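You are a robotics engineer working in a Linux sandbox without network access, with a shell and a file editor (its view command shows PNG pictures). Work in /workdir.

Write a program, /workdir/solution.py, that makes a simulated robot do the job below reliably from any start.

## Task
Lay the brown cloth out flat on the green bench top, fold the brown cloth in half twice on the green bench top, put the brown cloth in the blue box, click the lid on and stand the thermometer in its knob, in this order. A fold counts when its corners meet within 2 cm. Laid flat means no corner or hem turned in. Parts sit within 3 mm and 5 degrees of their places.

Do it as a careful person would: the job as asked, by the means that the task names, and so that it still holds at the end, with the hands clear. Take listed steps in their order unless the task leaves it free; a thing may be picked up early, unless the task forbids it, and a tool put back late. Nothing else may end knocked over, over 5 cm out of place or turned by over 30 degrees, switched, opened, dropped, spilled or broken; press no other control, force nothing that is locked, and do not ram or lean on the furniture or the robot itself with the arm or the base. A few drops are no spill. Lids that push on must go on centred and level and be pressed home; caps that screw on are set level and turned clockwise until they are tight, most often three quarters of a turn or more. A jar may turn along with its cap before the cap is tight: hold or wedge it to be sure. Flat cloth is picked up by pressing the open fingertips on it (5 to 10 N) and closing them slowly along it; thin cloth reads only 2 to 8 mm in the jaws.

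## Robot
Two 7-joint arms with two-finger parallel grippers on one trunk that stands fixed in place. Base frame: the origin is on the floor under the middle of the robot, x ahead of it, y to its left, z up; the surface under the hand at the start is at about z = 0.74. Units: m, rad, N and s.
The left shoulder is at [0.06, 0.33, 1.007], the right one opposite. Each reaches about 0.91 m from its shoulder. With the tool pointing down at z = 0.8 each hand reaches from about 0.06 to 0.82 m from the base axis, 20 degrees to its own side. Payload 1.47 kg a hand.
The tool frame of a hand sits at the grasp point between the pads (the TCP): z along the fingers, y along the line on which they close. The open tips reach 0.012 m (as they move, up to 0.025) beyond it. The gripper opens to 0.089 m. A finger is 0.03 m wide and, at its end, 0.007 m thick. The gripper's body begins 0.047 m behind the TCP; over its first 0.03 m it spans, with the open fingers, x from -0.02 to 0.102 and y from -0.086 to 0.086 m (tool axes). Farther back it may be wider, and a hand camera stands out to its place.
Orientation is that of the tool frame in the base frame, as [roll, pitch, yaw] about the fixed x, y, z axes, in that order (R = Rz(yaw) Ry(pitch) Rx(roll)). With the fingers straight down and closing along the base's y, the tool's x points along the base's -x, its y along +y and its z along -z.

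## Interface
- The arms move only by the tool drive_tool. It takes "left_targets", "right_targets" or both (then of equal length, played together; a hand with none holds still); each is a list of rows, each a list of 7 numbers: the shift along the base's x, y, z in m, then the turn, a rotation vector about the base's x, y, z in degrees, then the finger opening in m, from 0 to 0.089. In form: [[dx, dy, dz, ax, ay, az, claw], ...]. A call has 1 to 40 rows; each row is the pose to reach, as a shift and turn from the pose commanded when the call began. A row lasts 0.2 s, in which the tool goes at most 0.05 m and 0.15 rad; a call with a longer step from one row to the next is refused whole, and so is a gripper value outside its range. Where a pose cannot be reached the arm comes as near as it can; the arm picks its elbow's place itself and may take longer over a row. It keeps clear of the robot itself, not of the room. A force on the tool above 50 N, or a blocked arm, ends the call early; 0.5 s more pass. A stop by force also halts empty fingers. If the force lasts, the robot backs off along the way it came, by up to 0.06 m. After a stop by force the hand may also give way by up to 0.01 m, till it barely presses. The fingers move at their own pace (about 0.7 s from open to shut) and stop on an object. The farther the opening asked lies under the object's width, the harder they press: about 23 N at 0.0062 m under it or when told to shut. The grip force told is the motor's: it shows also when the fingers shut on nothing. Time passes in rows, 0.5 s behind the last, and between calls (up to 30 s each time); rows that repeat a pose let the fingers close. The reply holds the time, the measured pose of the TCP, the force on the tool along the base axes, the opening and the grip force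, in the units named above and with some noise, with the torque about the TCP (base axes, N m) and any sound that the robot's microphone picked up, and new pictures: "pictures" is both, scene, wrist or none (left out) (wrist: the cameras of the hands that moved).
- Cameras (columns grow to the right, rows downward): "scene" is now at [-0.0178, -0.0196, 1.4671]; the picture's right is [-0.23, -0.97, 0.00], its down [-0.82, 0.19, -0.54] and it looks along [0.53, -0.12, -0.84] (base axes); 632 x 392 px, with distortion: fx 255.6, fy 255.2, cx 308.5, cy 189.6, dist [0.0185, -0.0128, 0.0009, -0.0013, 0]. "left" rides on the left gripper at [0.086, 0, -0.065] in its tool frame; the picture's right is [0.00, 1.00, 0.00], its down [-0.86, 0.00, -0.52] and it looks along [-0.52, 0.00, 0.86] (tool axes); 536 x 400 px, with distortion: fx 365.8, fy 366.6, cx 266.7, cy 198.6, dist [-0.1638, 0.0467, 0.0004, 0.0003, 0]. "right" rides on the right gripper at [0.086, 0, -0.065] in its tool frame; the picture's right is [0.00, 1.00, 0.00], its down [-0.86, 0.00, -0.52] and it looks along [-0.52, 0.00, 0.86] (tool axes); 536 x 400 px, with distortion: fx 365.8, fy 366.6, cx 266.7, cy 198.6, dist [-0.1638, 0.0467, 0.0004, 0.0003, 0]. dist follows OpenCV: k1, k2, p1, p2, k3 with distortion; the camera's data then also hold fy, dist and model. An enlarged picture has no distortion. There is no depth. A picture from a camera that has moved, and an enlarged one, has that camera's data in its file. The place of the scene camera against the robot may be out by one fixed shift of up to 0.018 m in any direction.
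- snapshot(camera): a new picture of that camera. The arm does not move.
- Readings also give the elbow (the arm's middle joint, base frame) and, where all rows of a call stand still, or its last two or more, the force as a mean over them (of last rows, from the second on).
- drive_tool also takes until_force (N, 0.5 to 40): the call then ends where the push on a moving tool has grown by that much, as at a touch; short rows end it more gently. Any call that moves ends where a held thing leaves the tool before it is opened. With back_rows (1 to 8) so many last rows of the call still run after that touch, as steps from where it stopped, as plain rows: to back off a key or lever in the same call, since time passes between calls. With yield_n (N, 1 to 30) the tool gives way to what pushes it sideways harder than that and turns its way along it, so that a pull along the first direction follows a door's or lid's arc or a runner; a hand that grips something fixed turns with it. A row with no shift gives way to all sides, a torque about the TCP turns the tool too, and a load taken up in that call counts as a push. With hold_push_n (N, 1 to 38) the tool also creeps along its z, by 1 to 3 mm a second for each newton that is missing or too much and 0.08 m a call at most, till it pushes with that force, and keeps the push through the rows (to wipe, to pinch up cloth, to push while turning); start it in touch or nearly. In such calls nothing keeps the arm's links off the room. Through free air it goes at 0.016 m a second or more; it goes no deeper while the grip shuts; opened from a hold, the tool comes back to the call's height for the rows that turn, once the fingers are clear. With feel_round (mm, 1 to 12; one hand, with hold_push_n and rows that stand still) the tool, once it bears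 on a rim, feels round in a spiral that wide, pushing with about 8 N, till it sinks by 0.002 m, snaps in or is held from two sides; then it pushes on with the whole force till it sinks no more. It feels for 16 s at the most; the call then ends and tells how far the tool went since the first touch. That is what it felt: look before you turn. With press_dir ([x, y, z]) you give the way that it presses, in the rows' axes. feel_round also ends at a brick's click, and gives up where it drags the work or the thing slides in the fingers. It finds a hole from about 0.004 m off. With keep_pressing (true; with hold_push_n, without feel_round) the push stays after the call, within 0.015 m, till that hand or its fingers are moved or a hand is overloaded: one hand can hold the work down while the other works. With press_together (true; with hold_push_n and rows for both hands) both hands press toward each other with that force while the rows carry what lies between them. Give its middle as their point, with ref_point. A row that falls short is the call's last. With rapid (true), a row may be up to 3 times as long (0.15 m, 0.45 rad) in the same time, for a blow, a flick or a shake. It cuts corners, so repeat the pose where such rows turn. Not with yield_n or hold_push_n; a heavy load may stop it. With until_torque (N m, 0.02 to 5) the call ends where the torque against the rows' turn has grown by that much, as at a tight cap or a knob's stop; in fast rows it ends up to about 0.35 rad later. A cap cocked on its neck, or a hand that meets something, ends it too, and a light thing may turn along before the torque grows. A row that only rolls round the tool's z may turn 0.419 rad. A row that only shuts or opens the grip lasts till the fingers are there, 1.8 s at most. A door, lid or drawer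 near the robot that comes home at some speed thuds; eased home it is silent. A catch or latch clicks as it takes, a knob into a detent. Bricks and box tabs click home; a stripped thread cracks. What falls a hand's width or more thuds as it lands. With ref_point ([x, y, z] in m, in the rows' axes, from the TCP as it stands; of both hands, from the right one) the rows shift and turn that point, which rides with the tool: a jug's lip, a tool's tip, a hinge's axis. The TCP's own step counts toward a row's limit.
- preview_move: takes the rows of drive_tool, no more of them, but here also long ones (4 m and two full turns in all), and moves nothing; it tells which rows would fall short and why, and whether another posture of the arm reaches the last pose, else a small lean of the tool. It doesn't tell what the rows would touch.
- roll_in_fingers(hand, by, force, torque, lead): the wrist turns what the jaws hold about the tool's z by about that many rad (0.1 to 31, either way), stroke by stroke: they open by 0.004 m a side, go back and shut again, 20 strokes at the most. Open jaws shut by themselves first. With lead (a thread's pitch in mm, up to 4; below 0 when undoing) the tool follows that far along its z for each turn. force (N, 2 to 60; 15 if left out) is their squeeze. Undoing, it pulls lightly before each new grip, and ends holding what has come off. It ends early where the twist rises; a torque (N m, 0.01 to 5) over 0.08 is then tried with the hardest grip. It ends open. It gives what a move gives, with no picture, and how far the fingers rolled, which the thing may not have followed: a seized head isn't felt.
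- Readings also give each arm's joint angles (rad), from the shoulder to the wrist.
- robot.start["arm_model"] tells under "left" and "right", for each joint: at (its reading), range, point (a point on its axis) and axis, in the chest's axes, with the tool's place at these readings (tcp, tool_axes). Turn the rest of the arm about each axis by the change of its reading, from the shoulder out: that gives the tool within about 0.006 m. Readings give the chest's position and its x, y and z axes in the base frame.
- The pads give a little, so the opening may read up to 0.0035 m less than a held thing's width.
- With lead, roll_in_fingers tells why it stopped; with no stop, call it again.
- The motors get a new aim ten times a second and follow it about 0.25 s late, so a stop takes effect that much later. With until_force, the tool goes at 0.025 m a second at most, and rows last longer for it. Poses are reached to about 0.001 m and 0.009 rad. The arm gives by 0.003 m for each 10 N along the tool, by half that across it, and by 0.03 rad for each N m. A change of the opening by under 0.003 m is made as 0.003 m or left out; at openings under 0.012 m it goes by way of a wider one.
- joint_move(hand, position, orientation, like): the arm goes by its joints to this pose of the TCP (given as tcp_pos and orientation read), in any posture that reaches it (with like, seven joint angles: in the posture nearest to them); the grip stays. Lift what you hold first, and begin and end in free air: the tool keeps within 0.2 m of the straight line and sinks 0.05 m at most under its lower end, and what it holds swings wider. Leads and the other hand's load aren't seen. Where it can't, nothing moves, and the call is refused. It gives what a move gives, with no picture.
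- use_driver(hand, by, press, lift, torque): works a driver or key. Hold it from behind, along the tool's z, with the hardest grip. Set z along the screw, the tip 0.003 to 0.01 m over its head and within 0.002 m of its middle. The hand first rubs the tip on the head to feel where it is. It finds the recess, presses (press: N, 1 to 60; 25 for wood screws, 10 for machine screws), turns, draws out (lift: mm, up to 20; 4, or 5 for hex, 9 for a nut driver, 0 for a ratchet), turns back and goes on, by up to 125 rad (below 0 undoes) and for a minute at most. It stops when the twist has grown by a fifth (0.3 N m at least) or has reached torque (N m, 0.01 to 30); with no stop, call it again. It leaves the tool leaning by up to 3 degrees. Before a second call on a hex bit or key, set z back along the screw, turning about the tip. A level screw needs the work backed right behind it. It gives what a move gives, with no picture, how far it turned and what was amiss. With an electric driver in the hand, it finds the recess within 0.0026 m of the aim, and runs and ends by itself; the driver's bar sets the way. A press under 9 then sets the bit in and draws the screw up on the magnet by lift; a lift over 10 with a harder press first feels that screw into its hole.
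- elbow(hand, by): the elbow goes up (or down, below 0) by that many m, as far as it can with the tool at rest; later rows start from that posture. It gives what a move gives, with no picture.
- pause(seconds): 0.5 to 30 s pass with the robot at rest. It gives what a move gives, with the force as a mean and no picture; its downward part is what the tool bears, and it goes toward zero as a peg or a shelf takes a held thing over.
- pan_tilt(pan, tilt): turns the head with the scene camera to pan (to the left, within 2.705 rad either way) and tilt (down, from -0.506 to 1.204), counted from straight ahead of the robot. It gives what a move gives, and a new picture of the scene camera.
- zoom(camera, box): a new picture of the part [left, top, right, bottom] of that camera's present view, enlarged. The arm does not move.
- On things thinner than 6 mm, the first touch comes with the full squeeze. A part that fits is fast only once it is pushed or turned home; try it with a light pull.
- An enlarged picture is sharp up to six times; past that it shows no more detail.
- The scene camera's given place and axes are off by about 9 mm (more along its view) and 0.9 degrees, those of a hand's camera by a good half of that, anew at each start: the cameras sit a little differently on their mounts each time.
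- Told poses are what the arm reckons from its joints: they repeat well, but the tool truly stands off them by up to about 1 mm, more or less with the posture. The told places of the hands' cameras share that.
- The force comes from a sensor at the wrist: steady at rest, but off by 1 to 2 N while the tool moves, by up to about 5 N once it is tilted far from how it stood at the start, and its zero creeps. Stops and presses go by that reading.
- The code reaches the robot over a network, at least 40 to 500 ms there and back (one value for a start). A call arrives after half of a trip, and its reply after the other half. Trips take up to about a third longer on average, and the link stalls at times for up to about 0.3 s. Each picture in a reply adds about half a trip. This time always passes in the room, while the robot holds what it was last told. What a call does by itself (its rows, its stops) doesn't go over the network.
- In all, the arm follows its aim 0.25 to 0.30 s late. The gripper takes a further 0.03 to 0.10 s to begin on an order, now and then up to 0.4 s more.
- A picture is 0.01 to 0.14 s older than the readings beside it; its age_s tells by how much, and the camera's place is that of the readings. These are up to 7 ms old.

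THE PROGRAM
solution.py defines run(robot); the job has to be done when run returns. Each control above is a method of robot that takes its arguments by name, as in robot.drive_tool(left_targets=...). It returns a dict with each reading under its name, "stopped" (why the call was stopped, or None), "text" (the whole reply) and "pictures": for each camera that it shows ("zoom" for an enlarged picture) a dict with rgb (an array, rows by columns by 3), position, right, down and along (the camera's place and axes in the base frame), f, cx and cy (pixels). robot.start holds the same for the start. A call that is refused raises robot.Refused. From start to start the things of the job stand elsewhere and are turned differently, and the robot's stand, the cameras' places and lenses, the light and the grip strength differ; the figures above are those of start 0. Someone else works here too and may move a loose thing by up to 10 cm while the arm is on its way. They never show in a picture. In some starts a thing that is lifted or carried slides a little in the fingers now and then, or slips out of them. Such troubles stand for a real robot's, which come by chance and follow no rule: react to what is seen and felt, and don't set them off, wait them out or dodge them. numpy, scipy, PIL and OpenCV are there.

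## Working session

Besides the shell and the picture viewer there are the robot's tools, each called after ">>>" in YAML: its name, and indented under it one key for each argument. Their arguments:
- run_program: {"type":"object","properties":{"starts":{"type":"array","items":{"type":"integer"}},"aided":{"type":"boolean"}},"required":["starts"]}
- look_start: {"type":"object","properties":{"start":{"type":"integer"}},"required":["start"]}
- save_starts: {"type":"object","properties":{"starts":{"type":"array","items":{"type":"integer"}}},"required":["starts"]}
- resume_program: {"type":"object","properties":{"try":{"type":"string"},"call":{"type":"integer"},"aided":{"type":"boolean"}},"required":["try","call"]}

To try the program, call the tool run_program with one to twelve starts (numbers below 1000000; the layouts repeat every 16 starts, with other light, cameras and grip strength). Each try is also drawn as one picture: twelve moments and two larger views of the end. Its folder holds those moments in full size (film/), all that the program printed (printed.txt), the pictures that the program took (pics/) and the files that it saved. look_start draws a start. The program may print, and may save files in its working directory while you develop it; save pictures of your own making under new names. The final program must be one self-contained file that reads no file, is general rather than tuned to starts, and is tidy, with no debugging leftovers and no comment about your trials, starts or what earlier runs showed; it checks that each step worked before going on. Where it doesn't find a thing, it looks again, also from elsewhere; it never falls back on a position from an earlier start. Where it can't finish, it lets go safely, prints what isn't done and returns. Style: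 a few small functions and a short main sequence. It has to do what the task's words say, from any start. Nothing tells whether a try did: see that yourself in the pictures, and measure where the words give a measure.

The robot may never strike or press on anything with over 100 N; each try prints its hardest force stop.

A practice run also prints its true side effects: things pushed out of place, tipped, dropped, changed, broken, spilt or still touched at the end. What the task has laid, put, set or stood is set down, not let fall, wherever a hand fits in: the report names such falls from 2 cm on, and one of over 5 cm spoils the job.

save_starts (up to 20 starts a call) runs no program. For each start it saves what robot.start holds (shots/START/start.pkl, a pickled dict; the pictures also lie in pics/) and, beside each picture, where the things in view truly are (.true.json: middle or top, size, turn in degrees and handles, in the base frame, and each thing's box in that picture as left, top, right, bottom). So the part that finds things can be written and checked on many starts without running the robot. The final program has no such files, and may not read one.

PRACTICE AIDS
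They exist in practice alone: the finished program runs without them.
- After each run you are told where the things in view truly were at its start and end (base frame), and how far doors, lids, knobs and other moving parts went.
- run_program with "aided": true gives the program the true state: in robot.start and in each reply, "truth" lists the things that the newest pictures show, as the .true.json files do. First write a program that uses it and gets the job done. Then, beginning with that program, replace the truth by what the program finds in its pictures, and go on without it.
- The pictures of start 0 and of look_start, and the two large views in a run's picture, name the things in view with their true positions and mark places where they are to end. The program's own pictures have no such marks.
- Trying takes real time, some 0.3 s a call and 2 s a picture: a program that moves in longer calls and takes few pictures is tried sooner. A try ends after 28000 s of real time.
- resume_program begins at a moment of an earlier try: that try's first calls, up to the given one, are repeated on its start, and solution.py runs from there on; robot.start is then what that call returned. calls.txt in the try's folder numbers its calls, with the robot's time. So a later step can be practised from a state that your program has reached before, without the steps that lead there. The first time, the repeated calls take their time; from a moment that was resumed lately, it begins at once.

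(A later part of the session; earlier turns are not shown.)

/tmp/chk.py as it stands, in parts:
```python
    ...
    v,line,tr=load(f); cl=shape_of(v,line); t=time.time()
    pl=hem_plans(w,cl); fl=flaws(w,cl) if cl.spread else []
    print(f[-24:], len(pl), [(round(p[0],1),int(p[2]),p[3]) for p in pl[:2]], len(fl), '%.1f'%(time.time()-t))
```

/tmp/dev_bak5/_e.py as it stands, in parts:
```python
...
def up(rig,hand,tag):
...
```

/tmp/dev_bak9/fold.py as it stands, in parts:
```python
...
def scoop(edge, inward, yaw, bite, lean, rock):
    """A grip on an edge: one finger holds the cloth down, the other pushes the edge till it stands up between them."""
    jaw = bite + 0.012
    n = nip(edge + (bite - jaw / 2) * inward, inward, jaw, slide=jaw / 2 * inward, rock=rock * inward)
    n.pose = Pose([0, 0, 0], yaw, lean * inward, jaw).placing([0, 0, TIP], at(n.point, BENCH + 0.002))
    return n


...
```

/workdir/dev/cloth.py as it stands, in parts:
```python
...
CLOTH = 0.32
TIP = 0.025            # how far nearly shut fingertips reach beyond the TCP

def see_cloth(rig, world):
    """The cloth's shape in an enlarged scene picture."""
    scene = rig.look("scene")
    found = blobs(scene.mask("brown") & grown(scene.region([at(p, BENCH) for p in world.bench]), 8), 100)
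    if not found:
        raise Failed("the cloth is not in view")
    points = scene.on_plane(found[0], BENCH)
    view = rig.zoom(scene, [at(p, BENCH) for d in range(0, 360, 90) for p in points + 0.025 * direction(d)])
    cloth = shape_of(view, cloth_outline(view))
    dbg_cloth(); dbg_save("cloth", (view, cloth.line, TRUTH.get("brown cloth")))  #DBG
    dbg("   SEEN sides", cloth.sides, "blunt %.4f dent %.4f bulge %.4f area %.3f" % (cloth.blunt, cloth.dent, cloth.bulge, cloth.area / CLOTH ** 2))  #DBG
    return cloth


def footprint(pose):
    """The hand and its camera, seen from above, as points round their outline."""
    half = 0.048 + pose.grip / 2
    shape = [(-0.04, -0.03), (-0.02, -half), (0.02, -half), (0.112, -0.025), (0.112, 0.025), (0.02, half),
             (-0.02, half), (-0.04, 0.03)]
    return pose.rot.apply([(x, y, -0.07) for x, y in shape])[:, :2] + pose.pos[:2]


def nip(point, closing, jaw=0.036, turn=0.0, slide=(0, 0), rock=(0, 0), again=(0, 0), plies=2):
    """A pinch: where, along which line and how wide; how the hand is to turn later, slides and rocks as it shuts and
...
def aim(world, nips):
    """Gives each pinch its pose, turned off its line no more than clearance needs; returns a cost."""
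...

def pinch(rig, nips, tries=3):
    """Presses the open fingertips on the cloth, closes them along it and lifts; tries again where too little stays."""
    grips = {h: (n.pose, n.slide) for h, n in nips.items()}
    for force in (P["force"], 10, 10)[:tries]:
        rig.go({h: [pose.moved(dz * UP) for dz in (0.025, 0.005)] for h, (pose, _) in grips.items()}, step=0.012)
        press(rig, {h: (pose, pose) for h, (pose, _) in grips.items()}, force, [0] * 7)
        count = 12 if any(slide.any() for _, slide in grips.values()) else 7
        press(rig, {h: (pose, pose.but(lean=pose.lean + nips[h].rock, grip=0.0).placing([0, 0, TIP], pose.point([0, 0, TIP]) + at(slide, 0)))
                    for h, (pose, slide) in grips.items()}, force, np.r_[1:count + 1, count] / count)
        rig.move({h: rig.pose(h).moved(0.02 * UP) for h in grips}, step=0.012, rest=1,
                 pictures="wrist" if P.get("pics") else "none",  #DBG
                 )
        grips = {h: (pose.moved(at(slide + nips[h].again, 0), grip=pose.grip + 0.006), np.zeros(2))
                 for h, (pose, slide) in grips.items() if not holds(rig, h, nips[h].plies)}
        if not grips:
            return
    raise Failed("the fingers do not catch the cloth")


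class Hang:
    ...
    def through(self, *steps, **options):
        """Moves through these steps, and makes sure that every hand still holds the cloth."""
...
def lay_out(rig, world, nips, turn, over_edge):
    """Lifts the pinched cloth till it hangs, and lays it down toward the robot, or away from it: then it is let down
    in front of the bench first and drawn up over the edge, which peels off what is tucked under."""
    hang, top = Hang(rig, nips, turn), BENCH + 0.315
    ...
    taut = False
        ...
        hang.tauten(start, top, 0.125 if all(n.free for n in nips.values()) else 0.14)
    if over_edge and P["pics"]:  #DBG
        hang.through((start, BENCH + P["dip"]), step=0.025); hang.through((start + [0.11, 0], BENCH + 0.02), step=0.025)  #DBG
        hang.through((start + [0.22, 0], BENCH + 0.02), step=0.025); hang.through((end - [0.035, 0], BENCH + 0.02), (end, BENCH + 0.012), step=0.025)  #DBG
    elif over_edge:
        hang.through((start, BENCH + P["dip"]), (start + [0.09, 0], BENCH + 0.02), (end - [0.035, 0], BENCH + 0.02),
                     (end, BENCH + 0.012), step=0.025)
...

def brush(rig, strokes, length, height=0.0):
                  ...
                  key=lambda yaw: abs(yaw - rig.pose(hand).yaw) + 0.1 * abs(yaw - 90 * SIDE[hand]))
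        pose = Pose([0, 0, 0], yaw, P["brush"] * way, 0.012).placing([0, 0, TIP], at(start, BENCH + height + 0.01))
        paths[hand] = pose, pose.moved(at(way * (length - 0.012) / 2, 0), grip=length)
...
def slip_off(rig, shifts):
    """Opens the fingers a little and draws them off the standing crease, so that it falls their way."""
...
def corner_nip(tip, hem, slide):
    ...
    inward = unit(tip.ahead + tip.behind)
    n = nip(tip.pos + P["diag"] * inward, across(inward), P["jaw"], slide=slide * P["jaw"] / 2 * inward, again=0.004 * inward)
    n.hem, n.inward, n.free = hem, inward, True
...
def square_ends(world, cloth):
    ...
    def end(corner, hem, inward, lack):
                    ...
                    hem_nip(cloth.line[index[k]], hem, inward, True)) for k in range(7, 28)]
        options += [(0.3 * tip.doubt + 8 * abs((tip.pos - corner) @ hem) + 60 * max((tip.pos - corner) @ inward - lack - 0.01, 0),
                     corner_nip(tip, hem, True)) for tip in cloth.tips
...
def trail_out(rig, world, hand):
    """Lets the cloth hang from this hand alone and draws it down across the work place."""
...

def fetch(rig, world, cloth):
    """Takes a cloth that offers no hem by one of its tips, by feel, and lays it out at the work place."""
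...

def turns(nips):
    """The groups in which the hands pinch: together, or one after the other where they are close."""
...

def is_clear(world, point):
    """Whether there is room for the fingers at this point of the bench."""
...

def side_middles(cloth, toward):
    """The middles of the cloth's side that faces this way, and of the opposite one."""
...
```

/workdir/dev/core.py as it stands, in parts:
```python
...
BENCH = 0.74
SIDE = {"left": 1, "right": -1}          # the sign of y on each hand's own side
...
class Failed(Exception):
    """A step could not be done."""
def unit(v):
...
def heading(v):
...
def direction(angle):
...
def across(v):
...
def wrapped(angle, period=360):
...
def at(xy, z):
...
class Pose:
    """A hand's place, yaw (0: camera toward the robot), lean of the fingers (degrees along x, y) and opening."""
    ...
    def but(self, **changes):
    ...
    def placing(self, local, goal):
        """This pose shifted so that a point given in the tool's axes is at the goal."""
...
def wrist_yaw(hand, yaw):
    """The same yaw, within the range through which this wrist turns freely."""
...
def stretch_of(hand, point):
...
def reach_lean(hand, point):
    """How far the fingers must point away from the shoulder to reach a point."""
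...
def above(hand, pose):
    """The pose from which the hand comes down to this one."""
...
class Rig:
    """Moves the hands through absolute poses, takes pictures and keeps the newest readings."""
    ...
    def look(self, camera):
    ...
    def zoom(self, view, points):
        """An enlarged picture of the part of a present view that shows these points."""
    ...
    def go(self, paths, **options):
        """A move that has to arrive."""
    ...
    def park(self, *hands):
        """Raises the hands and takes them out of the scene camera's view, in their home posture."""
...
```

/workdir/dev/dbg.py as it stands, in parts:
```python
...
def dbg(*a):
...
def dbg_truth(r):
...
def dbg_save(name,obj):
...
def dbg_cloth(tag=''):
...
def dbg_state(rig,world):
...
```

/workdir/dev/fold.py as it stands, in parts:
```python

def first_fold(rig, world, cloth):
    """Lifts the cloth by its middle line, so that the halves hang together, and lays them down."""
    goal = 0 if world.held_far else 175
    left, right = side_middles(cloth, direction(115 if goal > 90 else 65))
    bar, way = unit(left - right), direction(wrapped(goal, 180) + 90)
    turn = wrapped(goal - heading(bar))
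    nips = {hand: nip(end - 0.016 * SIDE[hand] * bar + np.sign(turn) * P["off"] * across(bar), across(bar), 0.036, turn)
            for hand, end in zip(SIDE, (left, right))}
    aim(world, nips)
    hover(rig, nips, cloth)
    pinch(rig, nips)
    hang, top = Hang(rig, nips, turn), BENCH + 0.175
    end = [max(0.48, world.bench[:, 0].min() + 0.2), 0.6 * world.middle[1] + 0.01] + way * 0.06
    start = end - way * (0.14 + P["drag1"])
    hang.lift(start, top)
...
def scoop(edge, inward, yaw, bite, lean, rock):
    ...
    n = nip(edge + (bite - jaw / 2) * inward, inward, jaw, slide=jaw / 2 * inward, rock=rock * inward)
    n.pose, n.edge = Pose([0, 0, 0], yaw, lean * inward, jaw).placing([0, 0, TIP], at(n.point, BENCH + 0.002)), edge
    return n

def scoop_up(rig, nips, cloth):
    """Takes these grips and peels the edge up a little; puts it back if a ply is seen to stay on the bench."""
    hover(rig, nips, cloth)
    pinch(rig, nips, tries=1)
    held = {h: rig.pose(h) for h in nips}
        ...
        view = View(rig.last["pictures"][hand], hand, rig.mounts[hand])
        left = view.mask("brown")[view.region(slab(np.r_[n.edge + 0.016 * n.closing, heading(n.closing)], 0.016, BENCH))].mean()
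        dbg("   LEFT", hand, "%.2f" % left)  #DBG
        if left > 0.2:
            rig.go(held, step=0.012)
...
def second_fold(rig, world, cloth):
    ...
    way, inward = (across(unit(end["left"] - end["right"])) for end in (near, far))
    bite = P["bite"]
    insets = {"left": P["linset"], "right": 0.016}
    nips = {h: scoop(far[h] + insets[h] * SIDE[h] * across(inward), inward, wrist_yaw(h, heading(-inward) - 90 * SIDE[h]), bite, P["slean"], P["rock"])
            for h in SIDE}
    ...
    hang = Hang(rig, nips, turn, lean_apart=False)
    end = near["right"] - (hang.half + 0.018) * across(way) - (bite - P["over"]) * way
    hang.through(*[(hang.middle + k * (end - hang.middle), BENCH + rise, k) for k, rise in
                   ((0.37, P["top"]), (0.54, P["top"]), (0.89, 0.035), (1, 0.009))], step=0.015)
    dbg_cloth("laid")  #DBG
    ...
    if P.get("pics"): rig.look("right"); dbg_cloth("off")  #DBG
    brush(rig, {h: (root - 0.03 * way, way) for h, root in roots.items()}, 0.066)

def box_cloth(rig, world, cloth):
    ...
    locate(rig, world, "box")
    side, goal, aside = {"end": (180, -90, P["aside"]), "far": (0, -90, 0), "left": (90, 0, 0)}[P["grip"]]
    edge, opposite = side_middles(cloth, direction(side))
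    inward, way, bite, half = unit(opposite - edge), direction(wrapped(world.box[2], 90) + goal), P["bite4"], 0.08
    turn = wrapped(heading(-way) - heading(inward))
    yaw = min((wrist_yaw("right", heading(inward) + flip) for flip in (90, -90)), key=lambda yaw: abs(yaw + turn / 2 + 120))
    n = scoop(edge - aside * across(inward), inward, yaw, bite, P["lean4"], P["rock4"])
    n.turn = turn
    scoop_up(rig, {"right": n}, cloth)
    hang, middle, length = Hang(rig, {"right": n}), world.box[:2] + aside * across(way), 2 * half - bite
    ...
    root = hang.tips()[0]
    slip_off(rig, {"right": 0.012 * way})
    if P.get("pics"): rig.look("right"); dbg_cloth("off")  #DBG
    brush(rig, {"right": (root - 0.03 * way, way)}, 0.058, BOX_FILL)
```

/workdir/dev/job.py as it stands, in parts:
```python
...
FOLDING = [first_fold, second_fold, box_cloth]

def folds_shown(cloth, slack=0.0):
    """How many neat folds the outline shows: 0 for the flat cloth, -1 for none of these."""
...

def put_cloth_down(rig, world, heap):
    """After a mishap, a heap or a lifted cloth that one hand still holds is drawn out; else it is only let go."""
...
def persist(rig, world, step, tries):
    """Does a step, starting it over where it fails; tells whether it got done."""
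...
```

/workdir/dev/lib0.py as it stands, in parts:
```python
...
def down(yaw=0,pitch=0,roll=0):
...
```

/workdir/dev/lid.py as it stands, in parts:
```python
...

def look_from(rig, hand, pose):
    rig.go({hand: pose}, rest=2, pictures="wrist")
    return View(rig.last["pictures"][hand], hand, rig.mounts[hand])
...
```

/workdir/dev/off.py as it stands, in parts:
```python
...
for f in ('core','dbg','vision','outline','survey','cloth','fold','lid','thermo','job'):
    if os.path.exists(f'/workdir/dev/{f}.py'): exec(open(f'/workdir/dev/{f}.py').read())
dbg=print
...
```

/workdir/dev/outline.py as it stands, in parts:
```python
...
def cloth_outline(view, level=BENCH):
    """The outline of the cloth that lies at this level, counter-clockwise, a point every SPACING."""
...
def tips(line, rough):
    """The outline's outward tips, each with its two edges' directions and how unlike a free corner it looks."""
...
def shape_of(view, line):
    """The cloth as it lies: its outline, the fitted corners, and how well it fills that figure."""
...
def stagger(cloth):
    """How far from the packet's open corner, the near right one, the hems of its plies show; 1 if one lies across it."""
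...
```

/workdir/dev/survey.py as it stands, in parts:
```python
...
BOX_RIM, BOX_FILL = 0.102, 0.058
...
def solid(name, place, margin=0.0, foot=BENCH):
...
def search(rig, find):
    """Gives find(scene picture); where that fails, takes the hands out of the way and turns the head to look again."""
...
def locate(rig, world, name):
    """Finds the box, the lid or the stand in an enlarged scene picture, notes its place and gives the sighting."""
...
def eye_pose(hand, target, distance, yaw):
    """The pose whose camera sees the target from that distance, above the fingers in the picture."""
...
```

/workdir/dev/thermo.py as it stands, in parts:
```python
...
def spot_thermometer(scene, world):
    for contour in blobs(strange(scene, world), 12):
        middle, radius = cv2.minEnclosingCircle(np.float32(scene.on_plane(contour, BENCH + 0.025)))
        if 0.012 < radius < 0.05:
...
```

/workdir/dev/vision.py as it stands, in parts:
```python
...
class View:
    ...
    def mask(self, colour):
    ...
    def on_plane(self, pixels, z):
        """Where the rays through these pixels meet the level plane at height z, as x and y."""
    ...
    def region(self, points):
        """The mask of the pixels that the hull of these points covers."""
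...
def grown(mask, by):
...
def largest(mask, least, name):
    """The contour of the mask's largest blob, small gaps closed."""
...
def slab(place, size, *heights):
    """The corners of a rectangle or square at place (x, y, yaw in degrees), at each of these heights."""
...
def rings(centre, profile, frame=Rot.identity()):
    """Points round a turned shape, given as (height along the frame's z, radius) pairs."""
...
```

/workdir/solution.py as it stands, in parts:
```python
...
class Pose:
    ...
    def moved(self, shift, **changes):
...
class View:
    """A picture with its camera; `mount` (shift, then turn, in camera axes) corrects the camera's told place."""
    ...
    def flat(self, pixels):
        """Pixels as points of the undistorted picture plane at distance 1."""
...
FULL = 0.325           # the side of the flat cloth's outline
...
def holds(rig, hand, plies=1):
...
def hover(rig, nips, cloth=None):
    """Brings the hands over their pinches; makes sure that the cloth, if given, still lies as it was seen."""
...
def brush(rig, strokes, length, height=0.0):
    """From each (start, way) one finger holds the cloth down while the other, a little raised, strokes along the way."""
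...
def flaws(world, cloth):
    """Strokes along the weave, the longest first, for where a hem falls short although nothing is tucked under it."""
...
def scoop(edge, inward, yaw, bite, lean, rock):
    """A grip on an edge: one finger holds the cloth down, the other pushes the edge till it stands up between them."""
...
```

```bash
cd /workdir && cat > /tmp/ed.py <<'E'
def sub(f,a,b):
    f='/workdir/dev/'+f+'.py'; s=open(f).read(); assert s.count(a)==1,(f,a,s.count(a)); open(f,'w').write(s.replace(a,b))
def cut(f,a,b,new=''):
    f='/workdir/dev/'+f+'.py'; s=open(f).read(); i=s.index(a); j=s.index(b,i) if b else len(s); open(f,'w').write(s[:i]+new+s[j:])
E
python3 - <<'E'
exec(open('/tmp/ed.py').read())
cut('cloth','def see_cloth','def footprint','''def see_cloth(rig, world):
    """The cloth's shape in an enlarged scene picture, with the share of it that shows in the box."""
    def find(scene):
        brown = scene.mask("brown") & grown(scene.region([at(p, BENCH) for p in world.bench]), 8)
        points = scene.on_plane(largest(brown, 100, "cloth"), BENCH)
        view = rig.zoom(scene, [at(p, BENCH) for d in range(0, 360, 90) for p in points + 0.025 * direction(d)])
        brown = grown(view.mask("brown"), -2) & view.region([at(p, BENCH) for p in points])
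        boxed = (brown & view.region(slab(world.box, 0.222, BENCH + BOX_RIM))).sum() / (brown.sum() + 1)
        line = cloth_outline(view, BENCH + (BOX_FILL + 0.004) * (boxed > 0.5))
        return SimpleNamespace(**vars(shape_of(view, line)), boxed=boxed)

    cloth = search(rig, find)
    dbg_cloth(); dbg_save("cloth", (cloth.view, cloth.line, TRUTH.get("brown cloth")))  #DBG
    dbg("   SEEN sides", cloth.sides, "blunt %.4f dent %.4f bulge %.4f area %.3f boxed %.2f" % (cloth.blunt.max(), cloth.dent, cloth.bulge, cloth.area / CLOTH ** 2, cloth.boxed))  #DBG
    return cloth


''')
sub('cloth','''def pinch(rig, nips, tries=3):
    """Presses the open fingertips on the cloth, closes them along it and lifts; tries again where too little stays."""
    grips = {h: (n.pose, n.slide) for h, n in nips.items()}
    for force in (P["force"], 10, 10)[:tries]:''','''def pinch(rig, nips, forces=(8, 10, 10)):
    """Presses the open fingertips on the cloth, closes them along it and lifts; tries again where too little stays."""
    grips = {h: (n.pose, n.slide) for h, n in nips.items()}
    for force in forces:''')
cut('cloth','    if over_edge and P["pics"]:  #DBG','        hang.through((start, BENCH + P["dip"]), (start + [0.09','    if over_edge:\n')
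sub('cloth','BENCH + P["dip"]','BENCH + 0.025')
sub('cloth','P["brush"] * way','3 * way')
sub('cloth','n = nip(tip.pos + P["diag"] * inward, across(inward), P["jaw"], slide=slide * P["jaw"] / 2 * inward, again=0.004 * inward)','n = nip(tip.pos + 0.037 * inward, across(inward), slide=slide * 0.018 * inward, again=0.004 * inward)')
sub('cloth','(0.3 * tip.doubt + 8','(0.55 * tip.doubt + 8')
cut('cloth','def is_clear','def side_middles')
cut('cloth','def fetch','def turns','''def draw_out(rig, world, hand, n, pose):
    """Comes down on the cloth by feel, pinches it and lays it out at the work place."""
    rig.go({hand: [above(hand, pose), pose.but(pos=at(pose.pos, BENCH + 0.135))]})
    rig.move({hand: pose}, step=0.01, until_force=4)
    n.pose = rig.pose(hand)
    pinch(rig, {hand: n})
    trail_out(rig, world, hand)


def fetch(rig, world, cloth):
    """Takes a cloth that offers no hem by one of its tips."""
    options = []
    for tip, hand in itertools.product(cloth.tips, SIDE):
        inward = unit(tip.ahead + tip.behind)
        nips = {hand: nip(tip.pos + 0.03 * inward, across(inward), 0.04, again=0.012 * inward)}
        options.append((aim(world, nips) + tip.doubt + 20 * max(0, stretch_of(hand, tip.pos) - 0.68), hand, nips[hand]))
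    _, hand, n = min(options, key=lambda option: option[0])
    draw_out(rig, world, hand, n, n.pose.but(lean=reach_lean(hand, n.pose.pos)).placing([0, 0, TIP], at(n.point, BENCH)))


def unpack(rig, world, cloth):
    """Takes an untidy cloth out of the box again, if it can by a point well inside the walls."""
    locate(rig, world, "box")
    scene, level = rig.look("scene"), BENCH + BOX_FILL
    depth = cv2.distanceTransform(np.uint8(scene.mask("brown")), cv2.DIST_L2, 3) * scene.region(slab(world.box, 0.11, level))
    if depth.max() < 3:
        return fetch(rig, world, cloth)
    point = scene.on_plane(np.unravel_index(depth.argmax(), depth.shape)[::-1], level)[0]
    pose = Pose(at(point, level + TIP - 0.004), wrapped(world.box[2], 90) - 90, grip=0.04)
    draw_out(rig, world, "right", nip(point, None), pose)


''')

# ---- folds
cut('fold','def first_fold','    aim(world, nips)','''def first_fold(rig, world, cloth):
    """Lifts the cloth by its middle line, so that the halves hang together, and lays them down."""
    goal = 0 if world.held_far else 175
    left, right = side_middles(cloth, direction(115 if goal > 90 else 65))
    bar, way = unit(left - right), direction(wrapped(goal, 180) + 90)
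    shear = np.subtract(*side_middles(cloth, -across(bar))) @ bar
    bar = unit(left - right + max(shear / 2, shear - 0.002) * across(bar))
    turn, half = wrapped(goal - heading(bar)), np.linalg.norm(left - right) / 2 - 0.016
    nips = {h: nip((left + right) / 2 + SIDE[h] * half * bar + np.sign(turn) * P["off"] * across(bar), across(bar), turn=turn) for h in SIDE}
    dbg("   SHEAR %.4f" % shear, goal)  #DBG
''')
sub('fold','''    end = [max(0.48, world.bench[:, 0].min() + 0.2), 0.6 * world.middle[1] + 0.01] + way * 0.06
    start = end - way * (0.14 + P["drag1"])''','''    end = np.maximum([0.48, 0.076], [world.bench[:, 0].min() + 0.185, solid("box", world.box)[:, 1].max() + 0.264])
    start = end - way * 0.235''')
sub('fold','def scoop_up(rig, nips, cloth):','def scoop_up(rig, nips, cloth, force):')
sub('fold','pinch(rig, nips, tries=1)','pinch(rig, nips, [force])')
sub('fold','''        left = view.mask("brown")[view.region(slab(np.r_[n.edge + 0.016 * n.closing, heading(n.closing)], 0.016, BENCH))].mean()
''','''        beside = rig.pose(hand).point([-0.018, 0, TIP])[:2] - 0.028 * n.closing
        left = view.mask("brown")[view.region(slab(np.r_[beside, heading(n.closing)], (0.02, 0.024), BENCH))].mean()
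''')
sub('fold','if left > 0.2:','if left > 0.15:')
sub('fold','''    n.pose, n.edge = Pose([0, 0, 0], yaw, lean * inward, jaw).placing([0, 0, TIP], at(n.point, BENCH + 0.002)), edge''','''    n.pose = Pose([0, 0, 0], yaw, lean * inward, jaw).placing([0, 0, TIP], at(n.point, BENCH + 0.002))''')
sub('fold','''    bite = P["bite"]
    insets = {"left": P["linset"], "right": 0.016}''','''    bite, insets = P["bite"] + 0.006 * world.misses, {"left": 0.016, "right": 0.02}''')
sub('fold','bite, P["slean"], P["rock"])','bite, 3.2, 4)')
sub('fold','''    scoop_up(rig, nips, cloth)
    turn''','''    scoop_up(rig, nips, cloth, 8)
    turn''')
sub('fold','(hang.half + 0.018) * across(way) - (bite - P["over"]) * way','(hang.half + 0.002 + insets["right"]) * across(way) - (bite - 0.004) * way')
sub('fold','((0.37, P["top"]), (0.54, P["top"])','((0.37, 0.1), (0.54, 0.1)')
sub('fold','for h, root in roots.items()}, 0.066)','for h, root in roots.items()}, bite + 0.038)')
cut('fold','    side, goal, aside = {','    turn = wrapped(heading(-way)','''    edge, opposite = side_middles(cloth, direction(180))
    inward, way, half, aside = unit(opposite - edge), direction(wrapped(world.box[2], 90) - 90), 0.08, P["aside"]
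    bite, lean = P["grips"][world.misses % 4]
''')
sub('fold','bite, P["lean4"], P["rock4"])','bite, lean, 0)')
sub('fold','scoop_up(rig, {"right": n}, cloth)','scoop_up(rig, {"right": n}, cloth, 12)')
sub('fold','slip_off(rig, {"right": 0.012 * way})','slip_off(rig, {"right": (bite - 0.018) * way})')
sub('fold','way)}, 0.058, BOX_FILL)','way)}, bite + 0.028, BOX_FILL)')
sub('lid','''def look_from(rig, hand, pose):
    rig.go({hand: pose}, rest=2''','''def look_from(rig, hand, path):
    rig.go({hand: path}, rest=2''')

cut('job','def folds_shown','def put_cloth_down','''def corner_is_out(rig, cloth, corner, slack):
    """Whether a corner that looks blunt only curls up: seen from the cloth's middle it then reaches its place."""
    hand = min(SIDE, key=lambda h: stretch_of(h, corner))
    pose = eye_pose(hand, at(corner, BENCH), 0.2, wrist_yaw(hand, heading(corner - cloth.middle)))
    view = look_from(rig, hand, [above(hand, pose), pose])
    rig.park(hand)
    dbg("   CURL", corner, np.linalg.norm(cloth_outline(view) - corner, axis=1).min().round(4), cloth.blunt)  #DBG
    return (grown(view.mask("brown"), -1) & view.region(rings(at(corner, BENCH), [(0, 0.008 + slack)]))).any()


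def lies_flat(rig, cloth, slack):
    return (abs(cloth.sides - FULL).max() < 0.012 + slack and max(cloth.dent, cloth.bulge / 2, cloth.blunt.max() / 3) < 0.008 + slack
            and all(corner_is_out(rig, cloth, corner, slack) for corner in cloth.corners[cloth.blunt > 0.008 + slack]))


def folds_shown(cloth, slack):
    """How many neat folds the outline shows; 0 for anything else."""
    short, long = sorted((cloth.sides[::2], cloth.sides[1::2]), key=sum)
    if abs(short - 0.159).max() < 0.014 + slack and max(cloth.dent, cloth.bulge) < 0.015 + slack:
        if abs(long - FULL).max() < 0.017 + slack:
            return 1
        if long.max() < 0.178 + slack:
            return 2
    return 0


def lies_packed(cloth):
    return cloth.boxed > 0.99 and abs(cloth.sides - 0.155).max() < 0.035 and max(cloth.dent, cloth.bulge) < 0.02


def next_move(rig, cloth, last, slack):
    """The move that follows the last one, now that the cloth lies like this."""
    if cloth.boxed > 0.05:
        return unpack
    if last in (spread_once, first_fold) and lies_flat(rig, cloth, slack):
        return first_fold
    if last in (first_fold, second_fold) and folds_shown(cloth, slack) == 1:
        return second_fold
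    if folds_shown(cloth, slack) == 2: dbg("   STAGGER", stagger(cloth))  #DBG
    if folds_shown(cloth, slack) == 2 and (last is box_cloth or last is second_fold and stagger(cloth) < 0.022 + slack):
        return box_cloth
    return spread_once


def pack_cloth(rig, world):
    """Spreads the cloth, folds it twice and lays it in the box; spreads it anew where a fold doesn't come out neat."""
    move, area, world.let_go, world.scraped, world.fussy, world.misses = None, 0, [], [], 99, 0
    for count in range(P["rounds"]):
        cloth = see_cloth(rig, world)
        if move is box_cloth and lies_packed(cloth):
            return
        if _time.time() - _T0 > P["limit"]: break  #DBG
        last, move = move, next_move(rig, cloth, move, 0.0003 * np.clip(count - 8, 0, 20))
        world.misses = (world.misses + 1) * (move is last)
        if world.misses > 3:
            move = spread_once
        world.shun, area = 0.1 if cloth.area > area + 0.0004 else 1.0, cloth.area
        dbg("STAGE", FOLDING.index(move) if move in FOLDING else -1 - (move is unpack), "real %d" % (_time.time() - _T0)); dbg_state(rig, world)  #DBG
        P["pics"] = P["film"] and move in FOLDING[1:]  #DBG
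        try:
            move(rig, world, cloth)
        except Failed as trouble:
            dbg("FAILED", trouble)  #DBG
            put_cloth_down(rig, world, move is spread_once and not cloth.spread)
        if move is spread_once:
            world.let_go = [rig.pose(hand).pos[:2] for hand in SIDE]
        rig.park()
    raise Failed("the cloth does not come out neat")


''')
E
cat > dev/m1.py <<'E'
P=dict(off=-0.0005,pics=False,film=True,rounds=40,bite=0.031,aside=0.03,grips=[(0.045,4),(0.045,5),(0.052,3.5),(0.052,4.5)],limit=2300)
VARIANTS=__P__
def run(robot):
    rig, world = Rig(robot), SimpleNamespace()
    dbg_truth(robot.start)
    import os; k=int(re.search(r'start(\d+)',os.getcwd()).group(1)); P['k']=k
    for group in VARIANTS['v']: P.update(group[k%len(group)]); dbg('VARIANT',group[k%len(group)],os.getcwd(),k)
    steps = [(survey, 3, "finding the things"), (make_room, 4, "making room"), (pack_cloth, 1, "folding and packing the cloth"),
             (close_box, 4, "clicking the lid on"), (stand_in_knob, 4, "standing the thermometer in the knob")]
    for k, (step, tries, _) in enumerate(steps):
        if not persist(rig, world, step, tries):
            print("Not done:", "; ".join(name for *_, name in steps[k:]))
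            return
    print("Done.")
E
cat ex.sh; cat dev/fold.py; grep -o 'P\[[^]]*\]\|P.get([^)]*)' dev/{core,vision,outline,survey,cloth,fold,lid,thermo,job}.py | sort | uniq -c
```

```text
#!/bin/bash
# ex.sh main staterun 'dict'
cd /workdir; sed "s/__P__/dict($3)/" dev/$1.py > dev/_e.py; ./mk.sh _e $2

def first_fold(rig, world, cloth):
    """Lifts the cloth by its middle line, so that the halves hang together, and lays them down."""
    goal = 0 if world.held_far else 175
    left, right = side_middles(cloth, direction(115 if goal > 90 else 65))
    bar, way = unit(left - right), direction(wrapped(goal, 180) + 90)
    shear = np.subtract(*side_middles(cloth, -across(bar))) @ bar
    bar = unit(left - right + max(shear / 2, shear - 0.002) * across(bar))
    turn, half = wrapped(goal - heading(bar)), np.linalg.norm(left - right) / 2 - 0.016
    nips = {h: nip((left + right) / 2 + SIDE[h] * half * bar + np.sign(turn) * P["off"] * across(bar), across(bar), turn=turn) for h in SIDE}
    dbg("   SHEAR %.4f" % shear, goal)  #DBG
    aim(world, nips)
    hover(rig, nips, cloth)
    pinch(rig, nips)
    hang, top = Hang(rig, nips, turn), BENCH + 0.175
    end = np.maximum([0.48, 0.076], [world.bench[:, 0].min() + 0.185, solid("box", world.box)[:, 1].max() + 0.264])
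    start = end - way * 0.235
    hang.lift(start, top)
    hang.tauten(start, top, 0.0)
    hang.lay(start, end, 0.14, 0.007)
    slip_off(rig, {h: 0.035 * way for h in SIDE})


def scoop(edge, inward, yaw, bite, lean, rock):
    """A grip on an edge: one finger holds the cloth down, the other pushes the edge till it stands up between them."""
    jaw = bite + 0.012
    n = nip(edge + (bite - jaw / 2) * inward, inward, jaw, slide=jaw / 2 * inward, rock=rock * inward)
    n.pose = Pose([0, 0, 0], yaw, lean * inward, jaw).placing([0, 0, TIP], at(n.point, BENCH + 0.002))
    return n


def scoop_up(rig, nips, cloth, force):
    """Takes these grips and peels the edge up a little; puts it back if a ply is seen to stay on the bench."""
    hover(rig, nips, cloth)
    pinch(rig, nips, [force])
    held = {h: rig.pose(h) for h in nips}
    rig.go({h: held[h].moved(at(0.02 * n.closing, 0.015)) for h, n in nips.items()}, step=0.012, rest=2, pictures="wrist")
    dbg_cloth("held")  #DBG
    for hand, n in nips.items():
        view = View(rig.last["pictures"][hand], hand, rig.mounts[hand])
        beside = rig.pose(hand).point([-0.018, 0, TIP])[:2] - 0.028 * n.closing
        left = view.mask("brown")[view.region(slab(np.r_[beside, heading(n.closing)], (0.02, 0.024), BENCH))].mean()
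        dbg("   LEFT", hand, "%.2f" % left)  #DBG
        if left > 0.15:
            rig.go(held, step=0.012)
            raise Failed("a ply stays on the bench")


def second_fold(rig, world, cloth):
    """Takes the far end by its corners and lays it over onto the near end."""
    near, far = (dict(zip(SIDE, sorted(pair, key=lambda corner: -corner[1])))
                 for pair in cloth.corners[np.argsort(cloth.corners[:, 0])].reshape(2, 2, 2))
    way, inward = (across(unit(end["left"] - end["right"])) for end in (near, far))
    bite, insets = P["bite"] + 0.006 * world.misses, {"left": 0.016, "right": 0.02}
    nips = {h: scoop(far[h] + insets[h] * SIDE[h] * across(inward), inward, wrist_yaw(h, heading(-inward) - 90 * SIDE[h]), bite, 3.2, 4)
            for h in SIDE}
    scoop_up(rig, nips, cloth, 8)
    turn = wrapped(heading(way) - heading(inward))
    for n in nips.values():
        n.turn = turn
    hang = Hang(rig, nips, turn, lean_apart=False)
    end = near["right"] - (hang.half + 0.002 + insets["right"]) * across(way) - (bite - 0.004) * way
    hang.through(*[(hang.middle + k * (end - hang.middle), BENCH + rise, k) for k, rise in
                   ((0.37, 0.1), (0.54, 0.1), (0.89, 0.035), (1, 0.009))], step=0.015)
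    dbg_cloth("laid")  #DBG
    roots = dict(zip(nips, hang.tips()))
    slip_off(rig, {h: (bite + 0.005) * way for h in SIDE})
    if P.get("pics"): rig.look("right"); dbg_cloth("off")  #DBG
    brush(rig, {h: (root - 0.03 * way, way) for h, root in roots.items()}, bite + 0.038)


def box_cloth(rig, world, cloth):
    """Takes the folded cloth by its open end and draws it over the rim into the box."""
    locate(rig, world, "box")
    edge, opposite = side_middles(cloth, direction(180))
    inward, way, half, aside = unit(opposite - edge), direction(wrapped(world.box[2], 90) - 90), 0.08, P["aside"]
    bite, lean = P["grips"][world.misses % 4]
    turn = wrapped(heading(-way) - heading(inward))
    yaw = min((wrist_yaw("right", heading(inward) + flip) for flip in (90, -90)), key=lambda yaw: abs(yaw + turn / 2 + 120))
    n = scoop(edge - aside * across(inward), inward, yaw, bite, lean, 0)
    n.turn = turn
    scoop_up(rig, {"right": n}, cloth, 12)
    hang, middle, length = Hang(rig, {"right": n}), world.box[:2] + aside * across(way), 2 * half - bite
    hang.lift(middle - (0.12 + half) * way, BENCH + length + 0.06)
    dbg_cloth("hung")  #DBG
    hang.through((middle - 0.06 * way, BENCH + length * 0.8 + 0.055), (middle + 0.02 * way, BENCH + 0.11),
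                 (middle + (half + 0.014 - bite) * way, BENCH + BOX_FILL + 0.012), step=0.02)
    dbg_cloth("laid")  #DBG
    root = hang.tips()[0]
    slip_off(rig, {"right": (bite - 0.018) * way})
    if P.get("pics"): rig.look("right"); dbg_cloth("off")  #DBG
    brush(rig, {"right": (root - 0.03 * way, way)}, bite + 0.028, BOX_FILL)
      5 dev/cloth.py:P.get("pics")
      2 dev/fold.py:P.get("pics")
      1 dev/fold.py:P["aside"]
      1 dev/fold.py:P["bite"]
      1 dev/fold.py:P["grips"]
      1 dev/fold.py:P["off"]
      1 dev/job.py:P["film"]
      1 dev/job.py:P["limit"]
      1 dev/job.py:P["pics"]
      1 dev/job.py:P["rounds"]
```

```bash
cd /workdir && python3 - <<'E'
exec(open('/tmp/ed.py').read())
cut('fold','def scoop(','def second_fold','''def scoop(edge, inward, yaw, bite, lean, rock):
    """A grip on an edge: one finger holds the cloth down, the other pushes the edge till it stands up between them."""
    jaw = bite + 0.012
    n = nip(edge + (bite - jaw / 2) * inward, inward, jaw, slide=jaw / 2 * inward, rock=rock * inward, plies=-1)
    n.pose = Pose([0, 0, 0], yaw, lean * inward, jaw).placing([0, 0, TIP], at(n.point, BENCH + 0.002))
    return n


def unbend(rig, ways, slip, stroke, height=0.0):
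    """Lets go of a standing edge so that it falls outward, and brushes it flat."""
    roots = {h: rig.pose(h).point([0, 0, TIP])[:2] for h in ways}
    slip_off(rig, {h: slip * way for h, way in ways.items()})
    if P.get("pics"): rig.look("right"); dbg_cloth("off")  #DBG
    brush(rig, {h: (roots[h] - 0.03 * way, way) for h, way in ways.items()}, stroke, height)


def has_all_plies(rig, hand, inward):
    """Whether the bench is bare where the edge lay that this hand has just peeled up."""
    view = View(rig.last["pictures"][hand], hand, rig.mounts[hand])
    beside = np.r_[rig.pose(hand).point([-0.018, 0, TIP])[:2] - 0.028 * inward, heading(inward)]
    dbg("   LEFT", hand, "%.2f" % view.mask("brown")[view.region(slab(beside, (0.02, 0.024), BENCH))].mean())  #DBG
    return holds(rig, hand, 2) and view.mask("brown")[view.region(slab(beside, (0.02, 0.024), BENCH))].mean() < 0.15


def scoop_up(rig, nips, cloth, bite, force):
    """Takes these grips and peels the edge up a little; puts it back if a ply stays on the bench."""
    hover(rig, nips, cloth)
    pinch(rig, nips, [force])
    held = {h: rig.pose(h) for h in nips}
    rig.go({h: held[h].moved(at(0.02 * n.closing, 0.015)) for h, n in nips.items()}, step=0.012, rest=2, pictures="wrist")
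    dbg_cloth("held")  #DBG
    if not all(has_all_plies(rig, h, n.closing) for h, n in nips.items()):
        rig.go({h: [pose, pose.but(pos=at(pose.pos, BENCH + TIP + 0.008))] for h, pose in held.items()}, step=0.012)
        unbend(rig, {h: -n.closing for h, n in nips.items()}, bite - 0.01, bite + 0.036)
        raise Failed("a ply stays on the bench")


''')
sub('fold','scoop_up(rig, nips, cloth, 8)','scoop_up(rig, nips, cloth, bite, 8)')
sub('fold','scoop_up(rig, {"right": n}, cloth, 12)','scoop_up(rig, {"right": n}, cloth, bite, 12)')
cut('fold','    roots = dict(zip(nips, hang.tips()))','def box_cloth','''    unbend(rig, {h: way for h in SIDE}, bite + 0.005, bite + 0.038)


''')
cut('fold','    root = hang.tips()[0]',None,'''    unbend(rig, {"right": way}, bite - 0.018, bite + 0.028, BOX_FILL)
''')
sub('job','''        if world.misses > 3:
''','''        if world.misses > 3 and move in FOLDING:
''')
sub('job','stagger(cloth) < 0.022 + slack)','stagger(cloth) < 0.022 + slack / 2)')
s=open('/tmp/chk.py').read().replace("; fl=flaws(w,cl) if cl.spread else []","").replace(" len(fl),","").replace("[:5]","[:2]"); open('/tmp/chk.py','w').write(s)
E
python3 /tmp/chk.py | tail -3
cat > /tmp/undef.py <<'E'
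import ast,sys,builtins
src=open(sys.argv[1]).read(); t=ast.parse(src)
defs=set(dir(builtins))
for n in ast.walk(t):
    if isinstance(n,(ast.FunctionDef,ast.ClassDef)): defs.add(n.name)
    if isinstance(n,ast.arg): defs.add(n.arg)
    if isinstance(n,ast.Name) and isinstance(n.ctx,ast.Store): defs.add(n.id)
    if isinstance(n,(ast.Import,ast.ImportFrom)): defs|={(a.asname or a.name).split('.')[0] for a in n.names}
    if isinstance(n,ast.ExceptHandler): defs.add(n.name)
used={n.id for n in ast.walk(t) if isinstance(n,ast.Name) and isinstance(n.ctx,ast.Load)}|{n.attr for n in ast.walk(t) if isinstance(n,ast.Attribute)}
print('undefined',{n.id for n in ast.walk(t) if isinstance(n,ast.Name) and isinstance(n.ctx,ast.Load)}-defs)
top=[n.name for n in ast.walk(t) if isinstance(n,ast.FunctionDef)]+[x.id for n in t.body if isinstance(n,ast.Assign) for tg in n.targets for x in ast.walk(tg) if isinstance(x,ast.Name)]
print('unused',[n for n in top if n not in used])
import symtable
def walk(s,g):
    for c in s.get_children():
        for y in c.get_symbols():
            if y.is_global() and y.is_referenced() and y.get_name() not in g: print('global missing',c.get_name(),y.get_name())
        walk(c,g)
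st=symtable.symtable(src,'x','exec'); walk(st,{y.get_name() for y in st.get_symbols() if y.is_assigned() or y.is_imported() or y.is_namespace()}|set(dir(builtins)))
E
./ex.sh m1 "" "v=[[dict(aside=0.03),dict(aside=0.045)]]" && python3 /tmp/undef.py solution.py; grep -n "world.tried\|\.blunts\|\.edge\b" solution.py
```

```text
051_start8/002_cloth.pkl 7 [(np.float64(10.8), 91, True), (np.float64(11.0), -88, False)] 0.1
051_start9/001_cloth.pkl 7 [(np.float64(12.7), -5, False), (np.float64(14.0), -20, False)] 0.1
051_start9/002_cloth.pkl 5 [(np.float64(10.2), 14, True), (np.float64(12.2), 98, True)] 0.1
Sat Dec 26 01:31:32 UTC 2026
undefined set()
unused ['dbg_resume', '__init__', '__init__', '__init__', '__init__']
```

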